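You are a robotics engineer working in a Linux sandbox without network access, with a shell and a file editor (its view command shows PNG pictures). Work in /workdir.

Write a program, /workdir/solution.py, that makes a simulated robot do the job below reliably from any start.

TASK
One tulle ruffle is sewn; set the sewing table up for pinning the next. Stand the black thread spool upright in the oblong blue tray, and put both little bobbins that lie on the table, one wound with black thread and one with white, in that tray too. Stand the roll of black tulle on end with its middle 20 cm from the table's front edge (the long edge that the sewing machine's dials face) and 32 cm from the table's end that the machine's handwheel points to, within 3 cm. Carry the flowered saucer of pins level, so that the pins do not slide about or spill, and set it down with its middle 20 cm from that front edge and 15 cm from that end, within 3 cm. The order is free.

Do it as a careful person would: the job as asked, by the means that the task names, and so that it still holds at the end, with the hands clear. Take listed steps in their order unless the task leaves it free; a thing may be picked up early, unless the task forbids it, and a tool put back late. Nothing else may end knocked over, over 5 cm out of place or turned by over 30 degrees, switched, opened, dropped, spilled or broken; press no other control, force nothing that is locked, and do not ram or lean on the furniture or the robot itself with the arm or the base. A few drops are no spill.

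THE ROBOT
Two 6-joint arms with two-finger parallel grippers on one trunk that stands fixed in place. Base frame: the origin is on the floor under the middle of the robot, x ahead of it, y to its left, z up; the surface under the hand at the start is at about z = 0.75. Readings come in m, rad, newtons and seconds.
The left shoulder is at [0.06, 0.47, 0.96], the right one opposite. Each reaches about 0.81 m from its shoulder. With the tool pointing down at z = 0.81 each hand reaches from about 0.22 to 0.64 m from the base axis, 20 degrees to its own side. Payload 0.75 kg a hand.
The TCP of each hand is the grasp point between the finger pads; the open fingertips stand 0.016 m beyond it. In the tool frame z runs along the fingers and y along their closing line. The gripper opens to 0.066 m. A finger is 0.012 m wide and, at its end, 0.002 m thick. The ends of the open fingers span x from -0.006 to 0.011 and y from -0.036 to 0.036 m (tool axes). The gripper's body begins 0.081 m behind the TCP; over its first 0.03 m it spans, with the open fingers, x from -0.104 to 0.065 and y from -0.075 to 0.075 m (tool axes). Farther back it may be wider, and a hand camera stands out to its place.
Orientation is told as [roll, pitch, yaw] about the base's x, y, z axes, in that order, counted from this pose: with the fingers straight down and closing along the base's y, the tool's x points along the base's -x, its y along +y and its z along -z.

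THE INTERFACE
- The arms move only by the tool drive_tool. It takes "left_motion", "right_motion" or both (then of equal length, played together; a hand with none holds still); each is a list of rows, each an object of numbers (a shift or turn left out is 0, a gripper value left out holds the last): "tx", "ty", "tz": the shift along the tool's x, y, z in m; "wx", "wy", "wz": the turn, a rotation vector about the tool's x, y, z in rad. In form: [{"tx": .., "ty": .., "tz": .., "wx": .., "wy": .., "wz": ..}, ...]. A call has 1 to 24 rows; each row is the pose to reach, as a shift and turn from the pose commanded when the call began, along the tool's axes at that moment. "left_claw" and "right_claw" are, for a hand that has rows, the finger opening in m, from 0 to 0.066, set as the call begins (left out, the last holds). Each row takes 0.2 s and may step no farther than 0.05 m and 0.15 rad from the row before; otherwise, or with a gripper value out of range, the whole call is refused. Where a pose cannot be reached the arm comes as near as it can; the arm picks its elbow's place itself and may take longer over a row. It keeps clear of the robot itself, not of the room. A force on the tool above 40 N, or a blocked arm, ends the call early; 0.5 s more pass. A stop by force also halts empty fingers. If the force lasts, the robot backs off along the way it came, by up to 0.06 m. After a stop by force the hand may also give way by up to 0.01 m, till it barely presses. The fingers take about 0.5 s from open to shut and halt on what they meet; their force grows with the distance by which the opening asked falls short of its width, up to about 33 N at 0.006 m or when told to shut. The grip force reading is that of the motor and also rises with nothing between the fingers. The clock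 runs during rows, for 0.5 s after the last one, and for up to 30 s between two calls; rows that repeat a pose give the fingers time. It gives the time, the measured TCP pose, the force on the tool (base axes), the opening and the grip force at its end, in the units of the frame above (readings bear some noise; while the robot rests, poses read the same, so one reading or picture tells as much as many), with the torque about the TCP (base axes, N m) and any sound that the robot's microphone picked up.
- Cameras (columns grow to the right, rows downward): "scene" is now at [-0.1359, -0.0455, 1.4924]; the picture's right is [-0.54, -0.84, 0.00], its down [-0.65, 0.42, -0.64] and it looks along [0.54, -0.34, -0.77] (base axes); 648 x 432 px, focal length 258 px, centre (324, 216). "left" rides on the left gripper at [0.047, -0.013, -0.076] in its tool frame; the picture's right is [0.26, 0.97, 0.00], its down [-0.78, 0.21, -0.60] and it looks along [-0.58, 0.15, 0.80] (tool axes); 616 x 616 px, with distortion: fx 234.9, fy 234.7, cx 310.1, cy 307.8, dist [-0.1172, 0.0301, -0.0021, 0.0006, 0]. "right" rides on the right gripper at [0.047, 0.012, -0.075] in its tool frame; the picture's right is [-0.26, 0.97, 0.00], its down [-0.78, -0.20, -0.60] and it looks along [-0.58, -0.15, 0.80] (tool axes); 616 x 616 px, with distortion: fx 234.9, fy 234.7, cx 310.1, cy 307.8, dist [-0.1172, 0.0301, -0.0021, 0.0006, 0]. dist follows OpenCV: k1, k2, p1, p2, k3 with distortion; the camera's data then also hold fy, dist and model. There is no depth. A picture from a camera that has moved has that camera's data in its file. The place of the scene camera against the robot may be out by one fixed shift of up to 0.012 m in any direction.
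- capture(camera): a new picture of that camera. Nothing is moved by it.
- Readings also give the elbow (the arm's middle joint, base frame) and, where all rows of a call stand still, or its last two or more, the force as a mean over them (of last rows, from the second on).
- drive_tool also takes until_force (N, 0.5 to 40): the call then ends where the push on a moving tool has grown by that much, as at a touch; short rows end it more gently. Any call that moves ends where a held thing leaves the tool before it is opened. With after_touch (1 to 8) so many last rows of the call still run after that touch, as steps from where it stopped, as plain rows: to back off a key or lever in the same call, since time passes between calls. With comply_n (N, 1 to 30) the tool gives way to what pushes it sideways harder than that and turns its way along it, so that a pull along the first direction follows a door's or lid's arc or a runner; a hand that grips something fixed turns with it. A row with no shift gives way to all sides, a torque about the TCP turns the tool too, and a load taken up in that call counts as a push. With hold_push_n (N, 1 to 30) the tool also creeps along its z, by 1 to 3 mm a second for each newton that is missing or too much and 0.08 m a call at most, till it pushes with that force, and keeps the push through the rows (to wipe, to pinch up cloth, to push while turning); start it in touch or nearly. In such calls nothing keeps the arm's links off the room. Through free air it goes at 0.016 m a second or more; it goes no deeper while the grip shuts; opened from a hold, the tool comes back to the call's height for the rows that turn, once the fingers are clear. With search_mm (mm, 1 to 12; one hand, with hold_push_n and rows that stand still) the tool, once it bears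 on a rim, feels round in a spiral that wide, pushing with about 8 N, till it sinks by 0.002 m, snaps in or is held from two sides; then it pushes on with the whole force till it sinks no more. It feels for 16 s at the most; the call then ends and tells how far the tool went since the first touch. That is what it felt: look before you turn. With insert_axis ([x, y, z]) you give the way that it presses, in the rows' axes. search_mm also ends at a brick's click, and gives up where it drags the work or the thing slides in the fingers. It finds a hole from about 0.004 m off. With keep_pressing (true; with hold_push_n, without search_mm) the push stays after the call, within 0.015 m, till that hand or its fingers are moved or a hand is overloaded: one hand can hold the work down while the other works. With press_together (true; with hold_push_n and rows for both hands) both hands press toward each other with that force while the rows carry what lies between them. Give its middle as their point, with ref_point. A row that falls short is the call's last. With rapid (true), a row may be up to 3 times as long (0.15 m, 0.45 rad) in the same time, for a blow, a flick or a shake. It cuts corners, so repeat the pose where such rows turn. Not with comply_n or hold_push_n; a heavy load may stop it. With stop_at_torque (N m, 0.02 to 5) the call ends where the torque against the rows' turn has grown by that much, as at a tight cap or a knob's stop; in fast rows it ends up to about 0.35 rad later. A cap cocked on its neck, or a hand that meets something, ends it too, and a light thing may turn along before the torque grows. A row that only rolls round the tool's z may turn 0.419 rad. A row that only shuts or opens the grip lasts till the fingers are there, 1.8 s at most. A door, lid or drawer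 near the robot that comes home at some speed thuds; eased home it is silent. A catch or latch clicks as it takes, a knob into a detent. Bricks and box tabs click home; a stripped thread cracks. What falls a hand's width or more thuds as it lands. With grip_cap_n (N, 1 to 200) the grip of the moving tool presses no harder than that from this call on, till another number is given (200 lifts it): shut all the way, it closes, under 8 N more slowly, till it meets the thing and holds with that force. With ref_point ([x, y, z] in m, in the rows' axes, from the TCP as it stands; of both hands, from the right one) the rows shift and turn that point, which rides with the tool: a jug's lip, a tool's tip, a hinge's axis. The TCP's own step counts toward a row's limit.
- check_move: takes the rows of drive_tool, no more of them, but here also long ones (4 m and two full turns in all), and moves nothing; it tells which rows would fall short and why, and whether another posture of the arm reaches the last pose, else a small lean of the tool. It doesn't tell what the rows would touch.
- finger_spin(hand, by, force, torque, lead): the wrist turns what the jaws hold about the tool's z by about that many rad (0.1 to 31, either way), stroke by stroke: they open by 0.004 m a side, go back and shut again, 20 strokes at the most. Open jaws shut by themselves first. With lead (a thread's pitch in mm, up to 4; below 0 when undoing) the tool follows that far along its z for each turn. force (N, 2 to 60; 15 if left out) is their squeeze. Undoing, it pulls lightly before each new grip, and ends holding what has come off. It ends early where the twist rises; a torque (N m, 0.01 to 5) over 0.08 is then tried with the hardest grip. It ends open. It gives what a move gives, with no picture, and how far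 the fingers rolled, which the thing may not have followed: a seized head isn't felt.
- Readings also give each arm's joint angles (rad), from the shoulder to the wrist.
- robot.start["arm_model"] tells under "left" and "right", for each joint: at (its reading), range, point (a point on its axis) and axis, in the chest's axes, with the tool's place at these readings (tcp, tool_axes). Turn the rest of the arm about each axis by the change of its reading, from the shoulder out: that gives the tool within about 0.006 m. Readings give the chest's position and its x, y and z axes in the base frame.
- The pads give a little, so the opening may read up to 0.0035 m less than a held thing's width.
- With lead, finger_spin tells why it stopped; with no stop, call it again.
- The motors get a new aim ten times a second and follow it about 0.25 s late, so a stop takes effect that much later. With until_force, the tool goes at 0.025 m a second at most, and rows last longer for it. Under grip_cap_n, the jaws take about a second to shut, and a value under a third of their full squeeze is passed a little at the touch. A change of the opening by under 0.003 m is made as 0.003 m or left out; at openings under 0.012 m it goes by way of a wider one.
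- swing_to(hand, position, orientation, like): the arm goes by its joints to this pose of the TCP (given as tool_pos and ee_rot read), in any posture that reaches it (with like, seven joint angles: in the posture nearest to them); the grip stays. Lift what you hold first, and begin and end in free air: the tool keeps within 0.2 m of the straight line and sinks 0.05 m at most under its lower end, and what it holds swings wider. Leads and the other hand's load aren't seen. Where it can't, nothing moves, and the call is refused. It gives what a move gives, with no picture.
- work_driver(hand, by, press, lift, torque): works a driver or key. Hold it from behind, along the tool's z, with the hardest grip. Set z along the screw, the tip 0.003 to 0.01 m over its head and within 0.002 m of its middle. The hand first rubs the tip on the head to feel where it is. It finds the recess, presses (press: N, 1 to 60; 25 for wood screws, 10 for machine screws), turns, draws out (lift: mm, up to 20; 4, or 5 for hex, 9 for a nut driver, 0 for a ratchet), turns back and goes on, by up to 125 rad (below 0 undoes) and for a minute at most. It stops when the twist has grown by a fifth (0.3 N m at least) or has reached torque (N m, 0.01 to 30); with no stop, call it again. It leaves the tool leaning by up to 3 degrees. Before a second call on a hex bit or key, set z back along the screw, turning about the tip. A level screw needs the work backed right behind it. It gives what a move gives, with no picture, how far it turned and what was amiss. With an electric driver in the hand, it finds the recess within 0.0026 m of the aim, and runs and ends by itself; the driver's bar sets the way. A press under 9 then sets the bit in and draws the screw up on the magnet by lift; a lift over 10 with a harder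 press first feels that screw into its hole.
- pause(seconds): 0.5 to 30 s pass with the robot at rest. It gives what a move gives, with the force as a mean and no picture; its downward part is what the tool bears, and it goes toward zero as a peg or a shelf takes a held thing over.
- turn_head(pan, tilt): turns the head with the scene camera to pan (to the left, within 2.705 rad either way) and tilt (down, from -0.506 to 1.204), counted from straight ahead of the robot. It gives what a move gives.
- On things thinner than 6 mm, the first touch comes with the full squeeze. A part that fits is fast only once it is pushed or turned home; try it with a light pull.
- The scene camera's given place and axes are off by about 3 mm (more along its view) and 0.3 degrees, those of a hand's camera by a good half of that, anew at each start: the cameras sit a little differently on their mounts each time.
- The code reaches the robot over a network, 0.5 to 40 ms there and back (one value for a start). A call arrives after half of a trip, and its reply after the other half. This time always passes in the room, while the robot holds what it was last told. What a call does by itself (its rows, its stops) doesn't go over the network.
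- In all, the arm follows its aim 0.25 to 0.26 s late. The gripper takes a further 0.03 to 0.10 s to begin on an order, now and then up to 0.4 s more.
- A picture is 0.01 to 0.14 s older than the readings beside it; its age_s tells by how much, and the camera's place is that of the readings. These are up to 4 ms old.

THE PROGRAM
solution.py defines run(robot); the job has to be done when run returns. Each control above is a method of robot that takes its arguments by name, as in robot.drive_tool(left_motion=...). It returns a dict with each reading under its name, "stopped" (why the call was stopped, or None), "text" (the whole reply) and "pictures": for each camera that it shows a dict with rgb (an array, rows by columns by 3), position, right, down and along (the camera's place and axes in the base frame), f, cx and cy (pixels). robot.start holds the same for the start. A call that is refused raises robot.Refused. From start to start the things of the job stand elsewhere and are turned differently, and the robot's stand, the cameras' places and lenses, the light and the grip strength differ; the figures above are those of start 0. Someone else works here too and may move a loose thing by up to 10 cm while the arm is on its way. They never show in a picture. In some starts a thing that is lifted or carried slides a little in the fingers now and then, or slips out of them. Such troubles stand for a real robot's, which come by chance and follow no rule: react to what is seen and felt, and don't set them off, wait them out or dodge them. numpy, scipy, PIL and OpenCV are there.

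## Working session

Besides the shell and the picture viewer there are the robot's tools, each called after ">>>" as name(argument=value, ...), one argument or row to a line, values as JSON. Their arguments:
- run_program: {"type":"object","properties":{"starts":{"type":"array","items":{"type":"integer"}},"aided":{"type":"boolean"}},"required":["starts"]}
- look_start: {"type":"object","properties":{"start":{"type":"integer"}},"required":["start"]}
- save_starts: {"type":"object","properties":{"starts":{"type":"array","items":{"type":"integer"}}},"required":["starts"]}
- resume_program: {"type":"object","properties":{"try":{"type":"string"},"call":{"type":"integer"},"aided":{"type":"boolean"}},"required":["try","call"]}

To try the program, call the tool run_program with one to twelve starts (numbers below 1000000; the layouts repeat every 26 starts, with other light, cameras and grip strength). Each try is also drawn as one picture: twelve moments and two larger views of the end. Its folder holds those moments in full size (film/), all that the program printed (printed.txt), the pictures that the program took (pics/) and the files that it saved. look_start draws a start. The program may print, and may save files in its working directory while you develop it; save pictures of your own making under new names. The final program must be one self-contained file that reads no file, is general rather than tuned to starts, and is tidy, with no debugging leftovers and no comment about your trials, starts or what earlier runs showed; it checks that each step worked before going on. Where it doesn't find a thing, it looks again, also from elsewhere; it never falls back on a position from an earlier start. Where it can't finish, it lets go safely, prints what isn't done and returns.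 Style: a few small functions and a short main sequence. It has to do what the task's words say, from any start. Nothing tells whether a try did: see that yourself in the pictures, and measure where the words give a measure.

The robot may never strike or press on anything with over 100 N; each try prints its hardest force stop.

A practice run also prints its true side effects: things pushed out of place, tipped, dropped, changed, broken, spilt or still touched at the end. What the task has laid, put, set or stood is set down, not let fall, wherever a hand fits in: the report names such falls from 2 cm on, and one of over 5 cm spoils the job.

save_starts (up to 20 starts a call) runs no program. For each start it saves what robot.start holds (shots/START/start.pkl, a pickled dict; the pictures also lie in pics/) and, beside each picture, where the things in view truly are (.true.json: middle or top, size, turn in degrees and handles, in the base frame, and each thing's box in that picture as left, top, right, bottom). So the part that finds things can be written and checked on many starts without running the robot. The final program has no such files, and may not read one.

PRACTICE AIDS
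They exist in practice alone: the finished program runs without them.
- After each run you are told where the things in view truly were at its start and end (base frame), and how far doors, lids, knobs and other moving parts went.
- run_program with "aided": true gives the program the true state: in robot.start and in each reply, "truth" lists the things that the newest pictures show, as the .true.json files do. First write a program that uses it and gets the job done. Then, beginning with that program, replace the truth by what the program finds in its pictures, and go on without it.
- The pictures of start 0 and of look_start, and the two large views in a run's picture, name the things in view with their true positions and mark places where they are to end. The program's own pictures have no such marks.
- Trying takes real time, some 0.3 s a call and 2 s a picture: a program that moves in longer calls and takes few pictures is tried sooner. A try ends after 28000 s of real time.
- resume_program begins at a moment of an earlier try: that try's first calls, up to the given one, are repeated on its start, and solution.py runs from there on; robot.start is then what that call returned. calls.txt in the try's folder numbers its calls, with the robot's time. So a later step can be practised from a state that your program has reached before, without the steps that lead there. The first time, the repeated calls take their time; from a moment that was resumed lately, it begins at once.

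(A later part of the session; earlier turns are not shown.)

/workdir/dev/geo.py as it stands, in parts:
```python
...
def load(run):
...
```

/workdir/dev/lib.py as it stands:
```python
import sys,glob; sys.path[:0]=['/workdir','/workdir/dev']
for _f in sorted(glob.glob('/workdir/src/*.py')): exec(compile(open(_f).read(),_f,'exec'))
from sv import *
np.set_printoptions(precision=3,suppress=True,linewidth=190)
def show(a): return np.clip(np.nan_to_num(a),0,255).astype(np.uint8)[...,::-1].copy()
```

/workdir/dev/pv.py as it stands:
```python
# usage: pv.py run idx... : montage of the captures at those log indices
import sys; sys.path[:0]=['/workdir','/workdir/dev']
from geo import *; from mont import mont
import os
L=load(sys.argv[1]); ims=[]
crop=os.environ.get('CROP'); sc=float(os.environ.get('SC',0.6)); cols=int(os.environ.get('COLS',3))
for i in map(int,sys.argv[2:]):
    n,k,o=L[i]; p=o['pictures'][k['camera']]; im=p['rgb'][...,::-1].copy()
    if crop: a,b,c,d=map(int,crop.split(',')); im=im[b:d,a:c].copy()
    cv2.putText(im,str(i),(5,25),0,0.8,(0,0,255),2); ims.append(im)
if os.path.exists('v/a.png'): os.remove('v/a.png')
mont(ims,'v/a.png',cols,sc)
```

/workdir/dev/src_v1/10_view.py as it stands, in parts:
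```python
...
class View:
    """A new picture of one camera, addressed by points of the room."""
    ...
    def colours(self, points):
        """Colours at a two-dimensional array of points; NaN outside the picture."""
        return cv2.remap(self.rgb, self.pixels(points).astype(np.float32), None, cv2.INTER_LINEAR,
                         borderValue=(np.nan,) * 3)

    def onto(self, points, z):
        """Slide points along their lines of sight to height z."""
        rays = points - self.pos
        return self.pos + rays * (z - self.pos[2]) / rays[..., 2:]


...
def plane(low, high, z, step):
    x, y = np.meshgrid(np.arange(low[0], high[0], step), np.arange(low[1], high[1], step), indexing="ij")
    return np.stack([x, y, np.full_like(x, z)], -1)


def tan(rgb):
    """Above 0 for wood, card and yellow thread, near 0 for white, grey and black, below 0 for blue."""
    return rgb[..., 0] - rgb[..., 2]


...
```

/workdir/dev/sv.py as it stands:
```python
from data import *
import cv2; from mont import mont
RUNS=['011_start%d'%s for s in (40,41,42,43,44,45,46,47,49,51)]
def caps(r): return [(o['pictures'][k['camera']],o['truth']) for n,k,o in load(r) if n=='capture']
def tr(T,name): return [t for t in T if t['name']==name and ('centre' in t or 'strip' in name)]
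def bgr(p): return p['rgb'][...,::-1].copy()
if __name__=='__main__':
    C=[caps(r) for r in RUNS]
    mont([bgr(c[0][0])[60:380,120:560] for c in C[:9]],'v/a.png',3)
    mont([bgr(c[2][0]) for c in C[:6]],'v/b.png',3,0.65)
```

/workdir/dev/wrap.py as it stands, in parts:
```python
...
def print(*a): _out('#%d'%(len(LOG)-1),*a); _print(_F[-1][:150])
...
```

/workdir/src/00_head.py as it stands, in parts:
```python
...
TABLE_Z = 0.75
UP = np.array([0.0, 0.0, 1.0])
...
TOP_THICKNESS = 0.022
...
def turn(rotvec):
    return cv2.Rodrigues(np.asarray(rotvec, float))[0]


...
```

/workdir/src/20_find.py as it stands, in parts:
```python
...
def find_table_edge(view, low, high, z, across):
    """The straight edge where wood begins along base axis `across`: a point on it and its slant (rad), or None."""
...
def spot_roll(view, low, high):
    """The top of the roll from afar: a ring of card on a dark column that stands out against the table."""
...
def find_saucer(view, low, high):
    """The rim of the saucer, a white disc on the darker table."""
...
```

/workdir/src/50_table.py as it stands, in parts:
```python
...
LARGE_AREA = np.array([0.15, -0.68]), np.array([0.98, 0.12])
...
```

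```bash
cd /workdir && for s in 52 55 71; do echo == $s; cut -c1-200 runs/016_start$s/trace.txt | grep -v "follow_saucer.*T[0-9]"; done
```

```text
== 52
#3-4 survey roll [ 628 -408  910]e[ 13 -14   0] saucer [ 775 -400  778]e[ 16 -14   0] tray [450 -29 750]
#3-8 find_corner [ 224 -592  750] 0.0 e[  4 -22   0]
#9-11 survey roll [ 628 -408  910]e[ 13 -14   0] saucer [ 776 -400  778]e[ 17 -14   0] tray [450 -29 750]
#12-11 plan_transfer roll right h-18 l16 c2.6
#15-14 find_roll [ 618 -392  911]e[3 2 1] 1.00
#17-16 find_roll [ 617 -392  911]e[2 2 1] 1.00
#19-18 find_roll [ 615 -394  911]e[0 0 1] 0.83
#21-20 find_roll None
#12-21 pick_up w0.0265 top[  1  28 -12] tcp[ 609 -424  900]
#23-22 put_stance h-5 c0.8 pos[ 412 -287  898]
#24-28 lower off[2 0 1]
#31-32 survey roll [ 420 -272  910]e[ 10 -13   0] saucer [ 775 -400  778]e[ 16 -14   0] tray [450 -29 750]
#33-33 survey roll [ 420 -272  910]e[ 10 -13   0] saucer [ 775 -400  778]e[ 16 -14   0] tray [450 -29 750]
#34-33 saucer_headings [30. 75.]
#38-37 find_saucer [ 759 -397  780]e[  0 -11   2] n[-0.1 -1.7] 0.97
#40-39 follow_saucer [ 758 -398  778]e[ -1 -12   0] n[ 0.1 -1.6] 0.81
#42-41 follow_saucer [ 758 -397  778]e[ -1 -11   0] n[ 0.1 -1.8] 0.76
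#42-41 saucer_headings [30. 75.]
#45-45 held_saucer w0.0020 c[ 5 38 49] roll -1.0 pitch 32.6 z785 true[(0.778, 2)]
#47-47 held_saucer w0.0020 c[ 4 38 47] roll -0.9 pitch 32.2 z792 true[(0.784, 1)]
#49-49 held_saucer w0.0020 c[ 4 38 48] roll -1.1 pitch 32.1 z787 true[(0.78, 1)]
#51-51 held_saucer w0.0020 c[ 5 38 50] roll -1.0 pitch 32.4 z790 true[(0.784, 2)]
#53-53 held_saucer w0.0020 c[ 5 39 53] roll -0.8 pitch 33.0 z791 true[(0.785, 2)]
#55-55 held_saucer w0.0020 c[ 6 40 56] roll -0.6 pitch 33.5 z787 true[(0.776, 3)]
#57-57 held_saucer w0.0020 c[ 5 39 52] roll -1.0 pitch 32.7 z785 true[(0.774, 3)]
#59-59 held_saucer w0.0020 c[ 5 39 53] roll -0.7 pitch 32.9 z782 true[(0.77, 4)]
#61-61 held_saucer w0.0020 c[ 6 39 54] roll -0.6 pitch 33.5 z778 true[(0.766, 3)]
#63-63 held_saucer w0.0020 c[ 6 40 55] roll -0.6 pitch 33.8 z777 true[(0.766, 3)]
#66-65 follow_saucer [ 407 -438  776]e[ 4 -5 -2] n[ 0.5 -0.4] 0.70
#65-65 held_saucer w0.0020 c[ 6 41 52] roll -0.9 pitch 35.8 z773 true[(0.764, 0)]
#68-67 follow_saucer [ 408 -439  776]e[ 4 -6 -2] n[ 0.8 -0.6] 0.67
#67-67 held_saucer w0.0020 c[ 5 41 51] roll -1.3 pitch 35.9 z772 true[(0.764, 0)]
#69-69 held_saucer w0.0023 c[ 6 43 50] roll -1.6 pitch 37.6 z771 true[(0.765, 2)]
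#71-71 held_saucer w0.0031 c[ 5 39 53] roll -0.8 pitch 33.0 z769 true[(0.768, 7)]
#73-73 held_saucer w0.0047 c[ 5 39 53] roll -0.8 pitch 33.0 z766 true[(0.77, 10)]
#79-79 survey roll [ 420 -272  910]e[ 10 -13   0] saucer [ 411 -455  778]e[ 10 -15   0] tray [450 -29 750]
#80-79 saucer_headings [45. 75.]
#84-83 find_saucer [ 403 -449  777]e[ 2 -9 -1] n[ 0.2 -1.1] 0.98
#86-85 follow_saucer [ 401 -449  776]e[ 0 -9 -2] n[ 0.6 -1. ] 0.82
#88-87 follow_saucer [ 401 -447  775]e[ 0 -7 -3] n[ 0.9 -1.1] 0.70
#90-89 follow_saucer [ 401 -447  774]e[ 0 -7 -4] n[ 1.  -1.3] 0.79
#90-89 saucer_headings [45. 75.]
#93-93 held_saucer w0.0027 c[ 2 38 51] roll 1.4 pitch 32.5 z787 true[(0.783, 2)]
#95-95 held_saucer w0.0027 c[ 2 39 51] roll 1.4 pitch 32.4 z788 true[(0.783, 1)]
#97-97 held_saucer w0.0023 c[ 3 40 56] roll 3.3 pitch 33.1 z791 true[(0.784, 1)]
#99-99 held_saucer w0.0023 c[ 3 40 58] roll 3.2 pitch 33.4 z788 true[(0.775, 5)]
#101-101 held_saucer w0.0023 c[ 4 40 61] roll 3.3 pitch 33.9 z788 true[(0.775, 5)]
#103-103 held_saucer w0.0023 c[ 3 40 56] roll 3.5 pitch 33.0 z785 true[(0.772, 5)]
#105-105 held_saucer w0.0023 c[ 4 40 60] roll 3.6 pitch 33.7 z779 true[(0.767, 4)]
#107-107 held_saucer w0.0023 c[ 3 40 56] roll 3.5 pitch 33.6 z779 true[(0.766, 4)]
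#109-109 held_saucer w0.0023 c[ 3 40 56] roll 3.5 pitch 34.7 z777 true[(0.766, 3)]
#111-111 held_saucer w0.0027 c[ 4 42 55] roll 3.9 pitch 36.9 z773 true[(0.764, 1)]
#114-113 follow_saucer [ 414 -434  775]e[ 4 -2 -3] n[ 0.3 -1.3] 0.73
#113-113 held_saucer w0.0027 c[ 3 43 54] roll 3.7 pitch 37.8 z772 true[(0.764, 0)]
#115-115 held_saucer w0.0035 c[ 5 46 57] roll 2.4 pitch 43.3 z770 true[(0.766, 4)]
#121-121 survey roll [ 420 -272  910]e[ 10 -13   0] saucer [ 419 -447  778]e[ 10 -15   0] tray [450 -29 750]
== 55
#3-4 survey roll [ 540 -196  910]e[9 8 0] saucer [ 716 -234  778]e[9 8 0] tray [294 241 750]e[ 8 17  0]
#3-8 find_corner [ 155 -414  750] -0.5 e[-15   6   0]
#9-11 survey roll [ 540 -196  910]e[9 8 0] saucer [ 715 -234  778]e[8 8 0] tray [294 241 750]e[ 8 17  0]
#12-11 plan_transfer roll right h-18 l8 c2.2
#15-14 find_roll [ 533 -206  909]e[ 2 -2 -1] 1.00
#17-16 find_roll [ 534 -207  909]e[ 3 -3 -1] 0.78
#19-18 find_roll None
#12-19 pick_up w0.0250 top[  3  28 -11] tcp[ 529 -237  898]
#21-20 put_stance h3 c0.3 pos[ 358 -135  899]
#22-26 lower off[ 2  0 -1]
#29-30 survey roll [354 -90 910]e[ 7 11  0] saucer [ 716 -234  778]e[9 8 0] tray [294 241 750]e[ 8 17  0]
#31-31 survey roll [354 -90 910]e[ 7 11  0] saucer [ 716 -234  778]e[9 8 0] tray [294 241 750]e[ 8 17  0]
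#32-31 saucer_headings [60. 75.]
#36-35 find_saucer [ 704 -237  781]e[-3  5  3] n[ 3.3 -2.8] 0.98
#38-37 follow_saucer [ 707 -239  780]e[0 3 2] n[ 3.2 -2.8] 0.81
#40-39 follow_saucer [ 707 -239  780]e[0 3 2] n[ 3.3 -2.8] 0.84
#42-41 follow_saucer [ 708 -239  780]e[1 3 2] n[ 3.3 -2.7] 0.82
#42-41 saucer_headings [60. 75.]
#45-45 held_saucer w0.0022 c[ 1 41 54] roll -2.8 pitch 33.1 z791 true[(0.783, 4)]
#48-47 follow_saucer [ 709 -240  799]e[1 3 2] n[ 3.8 -2.8] 0.82
#47-47 held_saucer w0.0022 c[ 1 41 54] roll -2.9 pitch 32.9 z793 true[(0.783, 0)]
#49-49 held_saucer w0.0022 c[ 1 41 54] roll -3.0 pitch 33.1 z792 true[(0.78, 1)]
#51-51 held_saucer w0.0022 c[ 1 41 53] roll -3.0 pitch 33.0 z791 true[(0.777, 1)]
#53-53 held_saucer w0.0022 c[ 2 42 57] roll -2.6 pitch 33.0 z793 true[(0.779, 1)]
#55-55 held_saucer w0.0022 c[ 2 41 56] roll -2.8 pitch 33.4 z786 true[(0.767, 5)]
#57-57 held_saucer w0.0022 c[ 1 41 54] roll -3.1 pitch 33.5 z785 true[(0.767, 5)]
#59-59 held_saucer w0.0022 c[ 1 42 53] roll -2.9 pitch 34.7 z783 true[(0.766, 3)]
#61-61 held_saucer w0.0022 c[ 1 43 52] roll -3.0 pitch 36.8 z780 true[(0.765, 1)]
#64-63 follow_saucer [ 351 -273  784]e[6 4 6] n[ 3.  -2.9] 0.69
#63-63 held_saucer w0.0026 c[ 2 45 53] roll -2.6 pitch 37.3 z778 true[(0.764, 0)]
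#65-65 held_saucer w0.0026 c[ 1 46 52] roll -2.9 pitch 38.4 z777 true[(0.765, 1)]
#71 Setback: the right arm did not get there (stopped in row 5 (right hand): the force on the tool passed its limit at 40 N (the readings are from after the stop); the commanded pose is now the measur
#72-72 survey roll [354 -90 910]e[ 7 11  0] saucer [ 351 -267  778]e[5 8 0] tray [294 241 750]
== 71
#3-4 survey roll [ 580 -310  910]e[10 -6  0] saucer [ 743 -282  778]e[12 -4  0] tray [338  23 750]
#3-8 find_corner [ 126 -532  750] 0.0 e[  6 -12   0]
#9-11 survey roll [ 580 -310  910]e[10 -6  0] saucer [ 743 -282  778]e[12 -4  0] tray [338  23 750]
#12-11 plan_transfer roll right h-19 l8 c1.8
#15-14 find_roll [ 575 -308  907]e[ 5 -4 -3] 1.00
#17-16 find_roll [ 573 -305  907]e[ 3 -1 -3] 0.89
#19-18 find_roll [ 572 -304  908]e[ 2  0 -2] 0.83
#21-20 find_roll [ 571 -302  907]e[ 1  2 -3] 0.64
#23-22 find_roll None
#12-23 pick_up w0.0254 top[  3  28 -11] tcp[ 566 -331  896]
#25-24 put_stance h-2 c0.3 pos[ 320 -233  899]
#27-32 lower off[ 1  0 -4]
#35-36 survey roll [ 324 -208  910]e[ 7 -5  0] saucer [ 743 -283  778]e[12 -5  0] tray [338  23 750]
#37-37 survey roll [ 324 -208  910]e[ 7 -5  0] saucer [ 743 -283  778]e[12 -5  0] tray [338  23 750]
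#38-37 saucer_headings [45. 75.]
#42-41 find_saucer [ 715 -266  763]e[-16  12 -15] n[1.1 2.2] 1.00
#44-43 find_saucer [ 715 -264  764]e[-16  14 -14] n[0.8 2. ] 0.97
#46-45 follow_saucer [ 717 -261  766]e[-14  17 -12] n[0.8 1.9] 0.82
#48-47 follow_saucer [ 719 -261  768]e[-12  17 -10] n[0.6 2. ] 0.80
#50-49 follow_saucer [ 719 -261  767]e[-12  17 -11] n[0.8 2.1] 0.84
#50-49 saucer_headings [45. 90.]
#53-53 held_saucer w0.0024 c[ 2 39 47] roll 0.1 pitch 32.3 z778 true[(0.778, 1)]
#55-55 held_saucer w0.0024 c[ 2 38 46] roll 0.2 pitch 32.0 z781 true[(0.781, 1)]
#57-57 held_saucer w0.0024 c[ 3 39 48] roll 0.2 pitch 32.2 z782 true[(0.783, 2)]
#59-59 held_saucer w0.0025 c[ 3 39 48] roll 0.4 pitch 32.1 z786 true[(0.786, 2)]
#61-61 held_saucer w0.0025 c[ 4 40 52] roll 0.7 pitch 32.6 z790 true[(0.787, 2)]
#63-63 held_saucer w0.0025 c[ 3 40 53] roll 0.7 pitch 32.8 z794 true[(0.79, 2)]
#65-65 held_saucer w0.0025 c[ 5 41 56] roll 1.1 pitch 33.2 z792 true[(0.782, 5)]
#67-67 held_saucer w0.0025 c[ 4 40 55] roll 0.8 pitch 33.1 z790 true[(0.779, 6)]
#69-69 held_saucer w0.0025 c[ 4 40 55] roll 0.7 pitch 33.0 z786 true[(0.775, 6)]
#71-71 held_saucer w0.0025 c[ 5 41 57] roll 0.8 pitch 33.4 z781 true[(0.77, 6)]
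#73-73 held_saucer w0.0025 c[ 4 40 53] roll 0.8 pitch 32.8 z780 true[(0.769, 6)]
#75-75 held_saucer w0.0024 c[ 5 41 56] roll 0.5 pitch 34.4 z777 true[(0.767, 5)]
#77-77 held_saucer w0.0026 c[ 4 43 52] roll 0.2 pitch 35.7 z774 true[(0.766, 3)]
#79-79 held_saucer w0.0030 c[ 4 44 52] roll -0.3 pitch 37.9 z771 true[(0.765, 1)]
#82-81 follow_saucer [ 303 -358  772]e[-19   8  -6] n[2.3 0.6] 0.71
#81-81 held_saucer w0.0031 c[ 4 45 51] roll -1.0 pitch 38.7 z769 true[(0.764, 0)]
#83-83 held_saucer w0.0035 c[ 3 40 53] roll 0.7 pitch 32.8 z768 true[(0.766, 3)]
#89-89 survey roll [ 324 -208  910]e[ 7 -5  0] saucer [ 328 -370  778]e[ 6 -5  0] tray [338  23 750]
```

```bash
cd /workdir && python3 - <<'EOF'
import sys; sys.path[:0]=['/workdir/dev']
from lib import *
L=load('016_start52')
for i,(n,k,o) in enumerate(L):
    if n=='capture' and o.get('truth'):
        S=[t for t in o['truth'] if t['name']=='flowered saucer' and 'centre' in t]; P=[t for t in o['truth'] if t['name']=='sewing pin']
        if S and P:
            s=S[0]; R=turn(UP*np.radians(s['yaw']))
            Q=np.array([(np.array(t['centre'])-s['centre'])@R for t in P])*1e3
            print(i,s['tilt'],len(P),sorted((int(round(q[0])),int(round(q[1]))) for q in Q))
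EOF
COLS=4 SC=0.8 CROP=200,0,520,400 python3 dev/pv.py 016_start52 41 45 55 69 71 73 83 89
```

```text
37 0 2 [(-21, 6), (-19, 16)]
39 0 9 [(-13, -11), (-10, -5), (-5, -10), (0, 3), (6, 6), (7, -9), (8, -13), (13, 6), (15, -8)]
41 0 9 [(-13, -11), (-10, -5), (-5, -10), (0, 3), (6, 6), (7, -9), (8, -13), (13, 6), (15, -8)]
45 2 9 [(-13, -11), (-5, -11), (0, 2), (6, 5), (7, -14), (7, -10), (14, 6), (15, -8), (22, 11)]
47 1 9 [(-13, -12), (-5, -11), (0, 2), (6, 5), (7, -14), (7, -10), (13, 6), (15, -8), (22, 11)]
49 1 9 [(-13, -11), (-6, -10), (0, 2), (6, 6), (7, -13), (7, -9), (13, 6), (14, -8), (22, 12)]
51 2 9 [(-13, -11), (-6, -10), (0, 2), (7, -13), (7, -10), (7, 5), (14, 6), (15, -9), (22, 12)]
53 2 9 [(-13, -11), (-5, -9), (0, 3), (6, 6), (8, -13), (8, -9), (13, 6), (15, -8), (22, 12)]
55 3 9 [(-12, -12), (-5, -11), (1, 2), (7, 6), (8, -14), (8, -10), (14, 6), (16, -8), (23, 11)]
57 3 9 [(-13, -11), (-5, -11), (1, 2), (7, 6), (8, -13), (8, -9), (14, 6), (15, -8), (23, 11)]
59 4 9 [(-13, -11), (-5, -11), (1, 2), (6, 5), (8, -13), (8, -9), (14, 6), (16, -8), (23, 11)]
61 3 9 [(-12, -12), (-4, -11), (1, 2), (7, 4), (8, -14), (8, -11), (14, 6), (16, -8), (23, 11)]
63 3 9 [(-12, -12), (-5, -11), (1, 2), (7, 6), (8, -13), (8, -10), (14, 6), (16, -8), (23, 11)]
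65 0 9 [(-13, -11), (-5, -11), (1, 2), (7, 6), (8, -13), (8, -9), (13, 6), (15, -8), (22, 12)]
67 0 9 [(-13, -11), (-5, -11), (-1, 2), (6, 5), (7, -14), (7, -10), (13, 6), (15, -8), (21, 11)]
69 2 9 [(-13, -11), (-5, -11), (0, 3), (6, 6), (7, -10), (8, -14), (14, 6), (15, -8), (22, 12)]
71 7 9 [(-14, -10), (-6, -10), (0, 3), (6, 5), (7, -13), (7, -9), (13, 7), (14, -8), (22, 12)]
73 10 9 [(-13, -11), (-6, -10), (0, 3), (6, -13), (7, -9), (7, 6), (13, 6), (14, -7), (22, 12)]
79 0 9 [(-4, -11), (-3, -21), (7, -21), (7, -20), (9, -14), (10, -14), (15, -16), (15, -12), (17, -11)]
85 0 9 [(-4, -11), (-3, -21), (7, -21), (7, -20), (9, -14), (10, -14), (15, -16), (15, -12), (17, -11)]
87 0 9 [(-4, -11), (-3, -21), (7, -21), (7, -20), (9, -14), (10, -14), (15, -16), (15, -12), (15, 5)]
89 0 9 [(-4, -11), (-4, 4), (-3, -21), (7, -21), (9, -14), (10, -14), (15, -16), (15, -12), (15, 5)]
93 2 9 [(-4, -21), (-4, 4), (-3, -11), (7, -22), (9, -14), (11, -15), (15, -16), (15, -12), (15, 4)]
95 1 9 [(-4, -22), (-4, 4), (-3, -11), (7, -23), (8, -14), (10, -15), (14, 4), (15, -17), (15, -12)]
97 1 9 [(-4, 4), (-3, -21), (-3, -11), (7, -22), (9, -14), (11, -14), (15, -16), (15, -11), (16, 4)]
99 5 9 [(-5, 4), (-4, -22), (-4, -11), (6, -22), (8, -15), (10, -14), (14, -17), (15, -12), (15, 4)]
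101 5 9 [(-4, 3), (-3, -22), (-3, -12), (7, -22), (9, -15), (11, -15), (15, -16), (16, -12), (16, 4)]
103 5 9 [(-4, 4), (-3, -21), (-3, -11), (7, -22), (9, -14), (11, -14), (15, -16), (15, -11), (16, 4)]
105 4 9 [(-4, -22), (-4, 3), (-3, -12), (6, -22), (9, -15), (10, -15), (14, -17), (15, -12), (16, 4)]
107 4 9 [(-4, -22), (-4, 3), (-3, -12), (6, -22), (9, -15), (11, -15), (15, -16), (16, -12), (16, 4)]
109 3 9 [(-4, -21), (-4, 4), (-3, -11), (6, -22), (9, -15), (10, -14), (14, -17), (14, -11), (16, 4)]
111 1 9 [(-5, 4), (-4, -21), (-3, -11), (6, -22), (7, -19), (8, -14), (10, -14), (14, -17), (14, -11)]
113 0 9 [(-5, 5), (-4, -21), (-3, -11), (6, -21), (7, -19), (8, -14), (10, -14), (14, -16), (14, -11)]
115 4 9 [(-4, -20), (-3, -10), (6, -21), (7, -18), (9, -13), (10, -13), (14, -16), (14, -10), (17, -10)]
121 0 9 [(-4, 4), (-3, -21), (-2, -11), (7, -22), (7, -19), (9, -14), (11, -14), (15, -16), (15, -12)]
```

View /workdir/v/a.png

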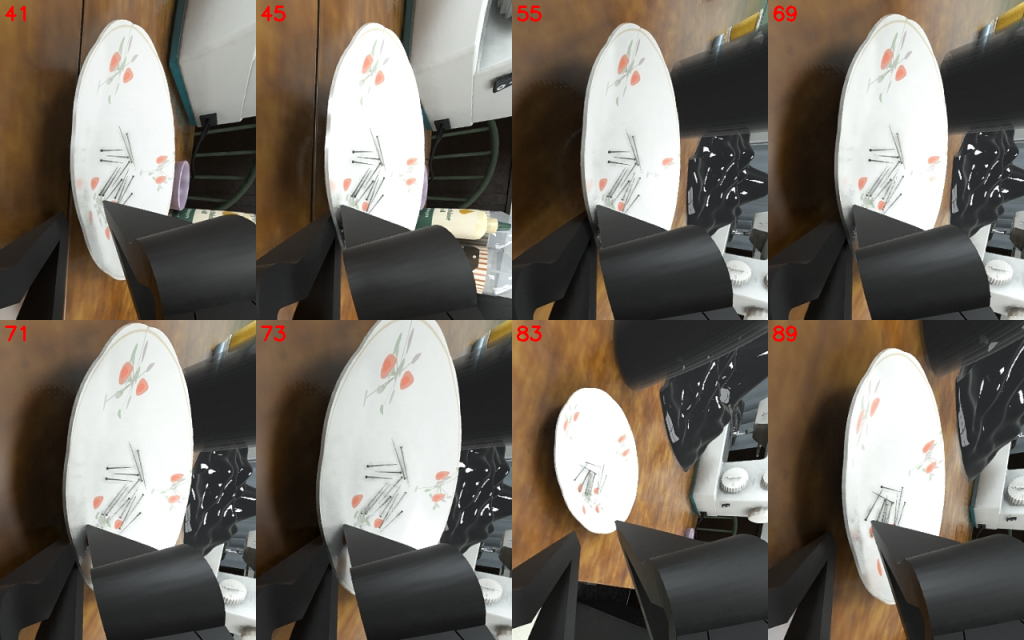

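```bash
cd /workdir && cat > dev/t18.py <<'EOF'
from lib import *
import os
runs=sorted(r for r in os.listdir('runs') if int(r[:3])>=11 and os.path.exists(f'runs/{r}/log.pkl'))
rows=[]
for run in runs:
    L=load(run); end=front=None; head=None; es=[]; st=None
    for i,(n,k,o) in enumerate(L[:30]):
        if n=='turn_head': head=(k['pan'],k['tilt'])
        if n=='capture' and k['camera']=='scene' and o.get('truth'):
            v=View(o['pictures']['scene']); T=o['truth']
            st=st or next((t['top'] for t in T if 'strip' in t['name']),None)
            if head[0]<0 and end is None:
                end=find_table_edge(v,(0.35,-0.85),(0.9,-0.2),TABLE_Z,1)
                s=find_saucer(v,*LARGE_AREA); e=(v.onto(s.centre,.778)-tr(T,'flowered saucer')[0]['centre'])[:2]
                r=spot_roll(v,*LARGE_AREA); er=(r-tr(T,'tulle roll')[0]['centre'])[:2]
            if head[0]>0.5 and front is None: front=find_table_edge(v,(0.0,0.72),(0.4,1.1),TABLE_Z-TOP_THICKNESS,0)
    if not(front and end): continue
    fx,ey=st[0]-.14,st[1]-.818
    print(run,'front %.2f end %.2f'%(fx,ey),'saucer e',(e*1e3).round(),'roll e',(er*1e3).round(),'| end e %.0f sl %.2f | front e %.0f sl %.2f'%((end[0][1]-ey)*1e3,np.degrees(end[1]),(front[0][0]-fx)*1e3,np.degrees(front[1])))
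    rows.append([e[0]*1e3,e[1]*1e3,(end[0][1]-ey)*1e3,np.degrees(end[1]),(front[0][0]-fx)*1e3,np.degrees(front[1])])
R=np.array(rows)
print('y',(R[:,2]-R[:,1]).round(), 'x0',(R[:,4]-R[:,0]).round(),'x end',(R[:,4]+1300*np.radians(R[:,3])-R[:,0]).round(),'x front',(R[:,4]-1300*np.radians(R[:,5])-R[:,0]).round(),sep='\n')
EOF
python3 dev/t18.py
```

```text
011_start40 front 0.17 end -0.47 saucer e [10. -5.] roll e [ 6. -3.] | end e -10 sl 0.00 | front e 8 sl 0.00
011_start41 front 0.17 end -0.47 saucer e [-1.  8.] roll e [-1.  7.] | end e 4 sl 0.00 | front e -4 sl 0.00
011_start42 front 0.12 end -0.47 saucer e [ 7. -3.] roll e [ 6. -4.] | end e -10 sl -0.46 | front e 8 sl 0.00
011_start43 front 0.12 end -0.42 saucer e [-1.  1.] roll e [0. 0.] | end e -6 sl 0.00 | front e 0 sl 0.00
011_start44 front 0.12 end -0.47 saucer e [24. -3.] roll e [18. -4.] | end e -12 sl 0.00 | front e 8 sl 0.00
011_start45 front 0.12 end -0.52 saucer e [6. 1.] roll e [ 6. -2.] | end e -8 sl 0.00 | front e 4 sl 0.00
011_start46 front 0.17 end -0.42 saucer e [ 7. -9.] roll e [ 3. -7.] | end e -14 sl -0.46 | front e 4 sl 0.00
011_start47 front 0.12 end -0.47 saucer e [7. 1.] roll e [3. 1.] | end e -6 sl 0.00 | front e -2 sl 0.00
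011_start49 front 0.17 end -0.52 saucer e [ 3. -1.] roll e [ 2. -3.] | end e -10 sl 0.00 | front e -6 sl 0.00
011_start51 front 0.12 end -0.52 saucer e [5. 1.] roll e [2. 0.] | end e -8 sl 0.00 | front e -6 sl -0.69
012_start45 front 0.12 end -0.52 saucer e [6. 0.] roll e [ 6. -2.] | end e -8 sl 0.00 | front e 4 sl 0.00
014_start45 front 0.12 end -0.52 saucer e [6. 0.] roll e [ 6. -2.] | end e -8 sl 0.00 | front e 4 sl 0.00
015_start45 front 0.12 end -0.52 saucer e [ 5. -2.] roll e [5. 0.] | end e -8 sl 0.00 | front e 4 sl 0.00
016_start52 front 0.22 end -0.57 saucer e [ 16. -14.] roll e [ 13. -14.] | end e -22 sl 0.00 | front e 4 sl 1.95
016_start55 front 0.17 end -0.42 saucer e [9. 8.] roll e [9. 8.] | end e 2 sl -0.46 | front e -4 sl 0.00
016_start71 front 0.12 end -0.52 saucer e [12. -4.] roll e [10. -6.] | end e -12 sl 0.00 | front e 6 sl 0.00
y
[-5. -4. -7. -7. -9. -9. -5. -7. -9. -9. -8. -8. -6. -8. -6. -8.]
x0
[ -2.  -3.   1.   1. -16.  -2.  -3.  -9.  -9. -11.  -2.  -2.  -1. -12. -13.  -6.]
x end
[ -2.  -3. -10.   1. -16.  -2. -13.  -9.  -9. -11.  -2.  -2.  -1. -12. -23.  -6.]
x front
[ -2.  -3.   1.   1. -16.  -2.  -3.  -9.  -9.   4.  -2.  -2.  -1. -56. -13.  -6.]
```

```bash
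cd /workdir && python3 - <<'EOF'
import cv2,json
im=cv2.imread('start0/pics/000_scene.png'); print(im.shape)
cv2.imwrite('v/b.png',cv2.resize(im,None,fx=2,fy=2,interpolation=cv2.INTER_CUBIC))
j=json.load(open('shots/0/pics/000_scene.true.json')); print(j.keys())
for t in j['things']:
    if 'pin' not in t['name']: print(t)
EOF
```

```text
(432, 648, 3)
dict_keys(['time_s', 'things'])
{'name': 'thread spool', 'centre': [0.33, 0.141, 0.777], 'size': [0.027, 0.027, 0.055], 'yaw': -8.0, 'tilt': 0, 'foot_top_z': [0.75, 0.805], 'box': [170, 290, 188, 307]}
{'name': 'bobbin tray', 'top': [0.439, -0.02, 0.752], 'size': [0.062, 0.102], 'yaw': 34.0}
{'name': 'wound bobbin', 'centre': [0.418, -0.25, 0.756], 'size': [0.02, 0.02, 0.012], 'yaw': -112.0, 'tilt': 0, 'foot_top_z': [0.75, 0.762], 'box': [285, 220, 291, 226]}
{'name': 'wound bobbin', 'centre': [0.253, -0.046, 0.756], 'size': [0.02, 0.02, 0.012], 'yaw': -179.0, 'tilt': 0, 'foot_top_z': [0.75, 0.762], 'box': [250, 285, 257, 293]}
{'name': 'tulle roll', 'centre': [0.615, -0.394, 0.83], 'size': [0.086, 0.084, 0.16], 'yaw': -14.0, 'tilt': 0, 'foot_top_z': [0.75, 0.91], 'box': [282, 142, 307, 184]}
{'name': 'sewing table front strip', 'top': [0.36, 0.248, 0.75], 'size': [1.56, 0.25], 'yaw': -90.0}
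{'name': 'flowered saucer', 'centre': [0.759, -0.386, 0.764], 'size': [0.148, 0.148, 0.028], 'yaw': -89.0, 'tilt': 0, 'foot_top_z': [0.75, 0.778], 'box': [262, 146, 289, 167]}
{'name': 'bobbin tray', 'centre': [0.439, -0.02, 0.758], 'size': [0.07, 0.11, 0.016], 'yaw': 34.0, 'tilt': 0, 'foot_top_z': [0.75, 0.766], 'box': [205, 232, 241, 265]}
{'name': 'thread spool', 'centre': [0.41, 0.198, 0.777], 'size': [0.027, 0.027, 0.055], 'yaw': -90.0, 'tilt': 0, 'foot_top_z': [0.75, 0.805], 'box': [142, 277, 162, 294]}
{'name': 'gathered tulle ruffle', 'centre': [0.643, -0.08, 0.78], 'corners': [[0.792, 0.019, 0.751], [0.528, 0.123, 0.751], [0.518, -0.205, 0.751], [0.759, -0.222, 0.751]], 'top_z': 0.853, 'own_corners': [[0.597, -0.168, 0.751], [0.604, 0.008, 0.786], [0.604, 0.018, 0.812], [0.596, -0.14, 0.816]], 'lies_open': 0.44, 'box': [173, 170, 266, 247]}
```

View /workdir/v/b.png

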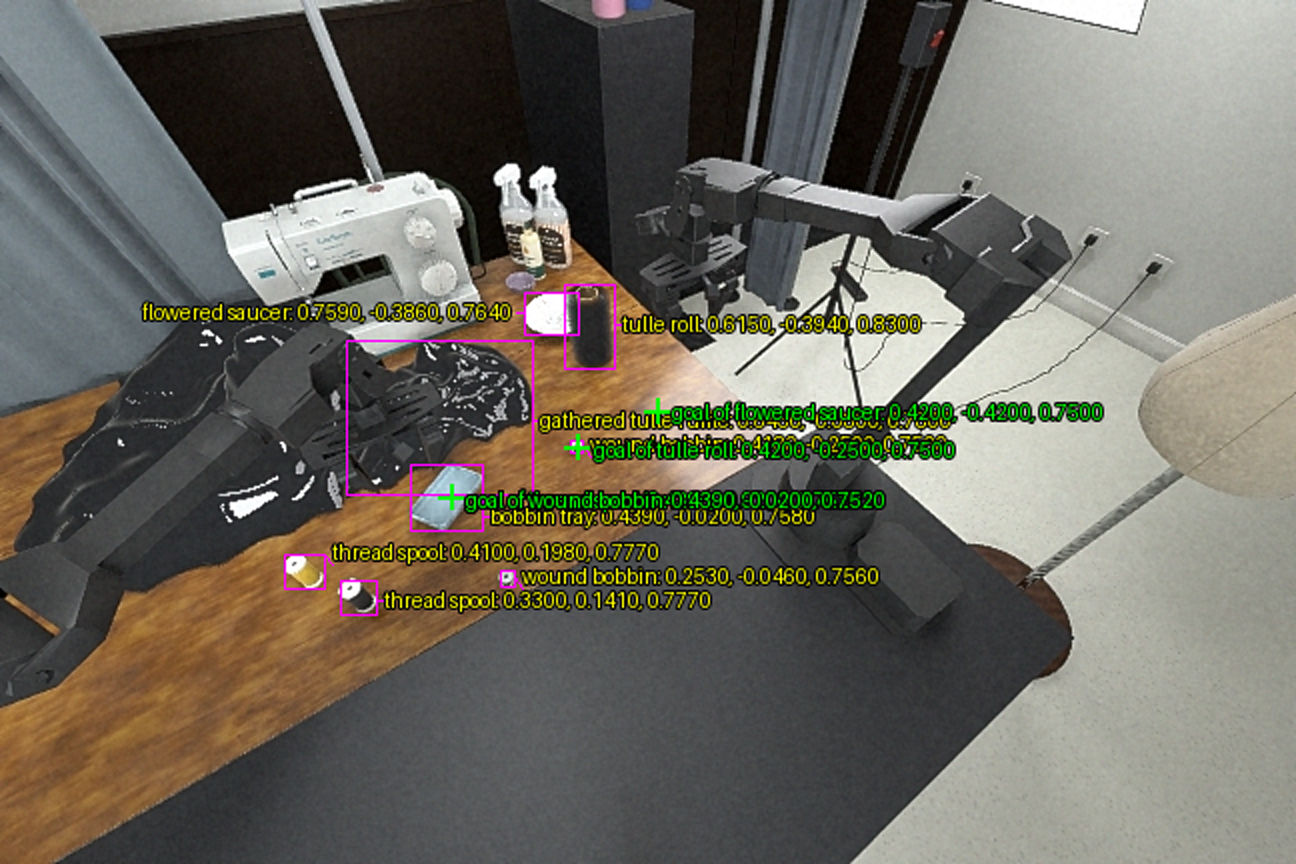

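```bash
cd /workdir && python3 - <<'EOF'
import sys; sys.path[:0]=['/workdir/dev']
from lib import *
for run,ey in (('016_start71',-.52),('016_start55',-.42),('011_start43',-.42)):
    L=load(run); i=next(i for i,(n,k,o) in enumerate(L) if n=='capture'); o=L[i][2]; v=View(o['pictures']['scene'])
    s=find_saucer(v,*LARGE_AREA); e=(v.onto(s.centre,.778)-tr(o['truth'],'flowered saucer')[0]['centre'])[1]
    for x0,x1 in ((.35,.55),(.55,.85)):
        g=plane((x0,ey+e-0.02),(x1,ey+e+0.0121),.75,.002); c=v.colours(g).mean(0)
        print(run,x0,'tan',tan(c).round().astype(int),'\n      lum',c.mean(1).round().astype(int))
EOF
```

```text
016_start71 0.35 tan [ 6  7  9 12 16 22 32 41 48 53 56 58 59 59 59 59 60] 
      lum [164 164 164 163 161 165 181 196 201 199 196 194 194 193 192 191 190]
016_start71 0.55 tan [  4   7  12  19  29  44  63  81  96 107 114 118 120 120 120 119 119] 
      lum [ 37  35  32  26  29  58 107 143 150 142 135 132 131 131 132 131 131]
016_start55 0.35 tan [14 15 15 16 19 23 31 41 51 60 67 72 74 76 76 76 76] 
      lum [174 174 174 173 173 175 179 178 172 166 164 163 162 161 160 159 159]
016_start55 0.55 tan [  2   3   6  10  17  29  45  62  78  91 100 105 107 108 108 108 108] 
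      lum [ 31  30  29  27  26  34  53  83 112 125 125 121 118 117 116 116 115]
011_start43 0.35 tan [11 11 12 13 16 23 33 47 61 71 78 81 82 82 82 82 82] 
      lum [152 153 153 152 150 150 155 166 176 178 175 173 171 171 170 169 168]
011_start43 0.55 tan [  2   2   4   7  13  24  42  63  84  99 109 115 117 117 117 117 117] 
      lum [ 31  31  30  28  24  24  40  86 132 146 141 135 132 131 131 131 131]
```

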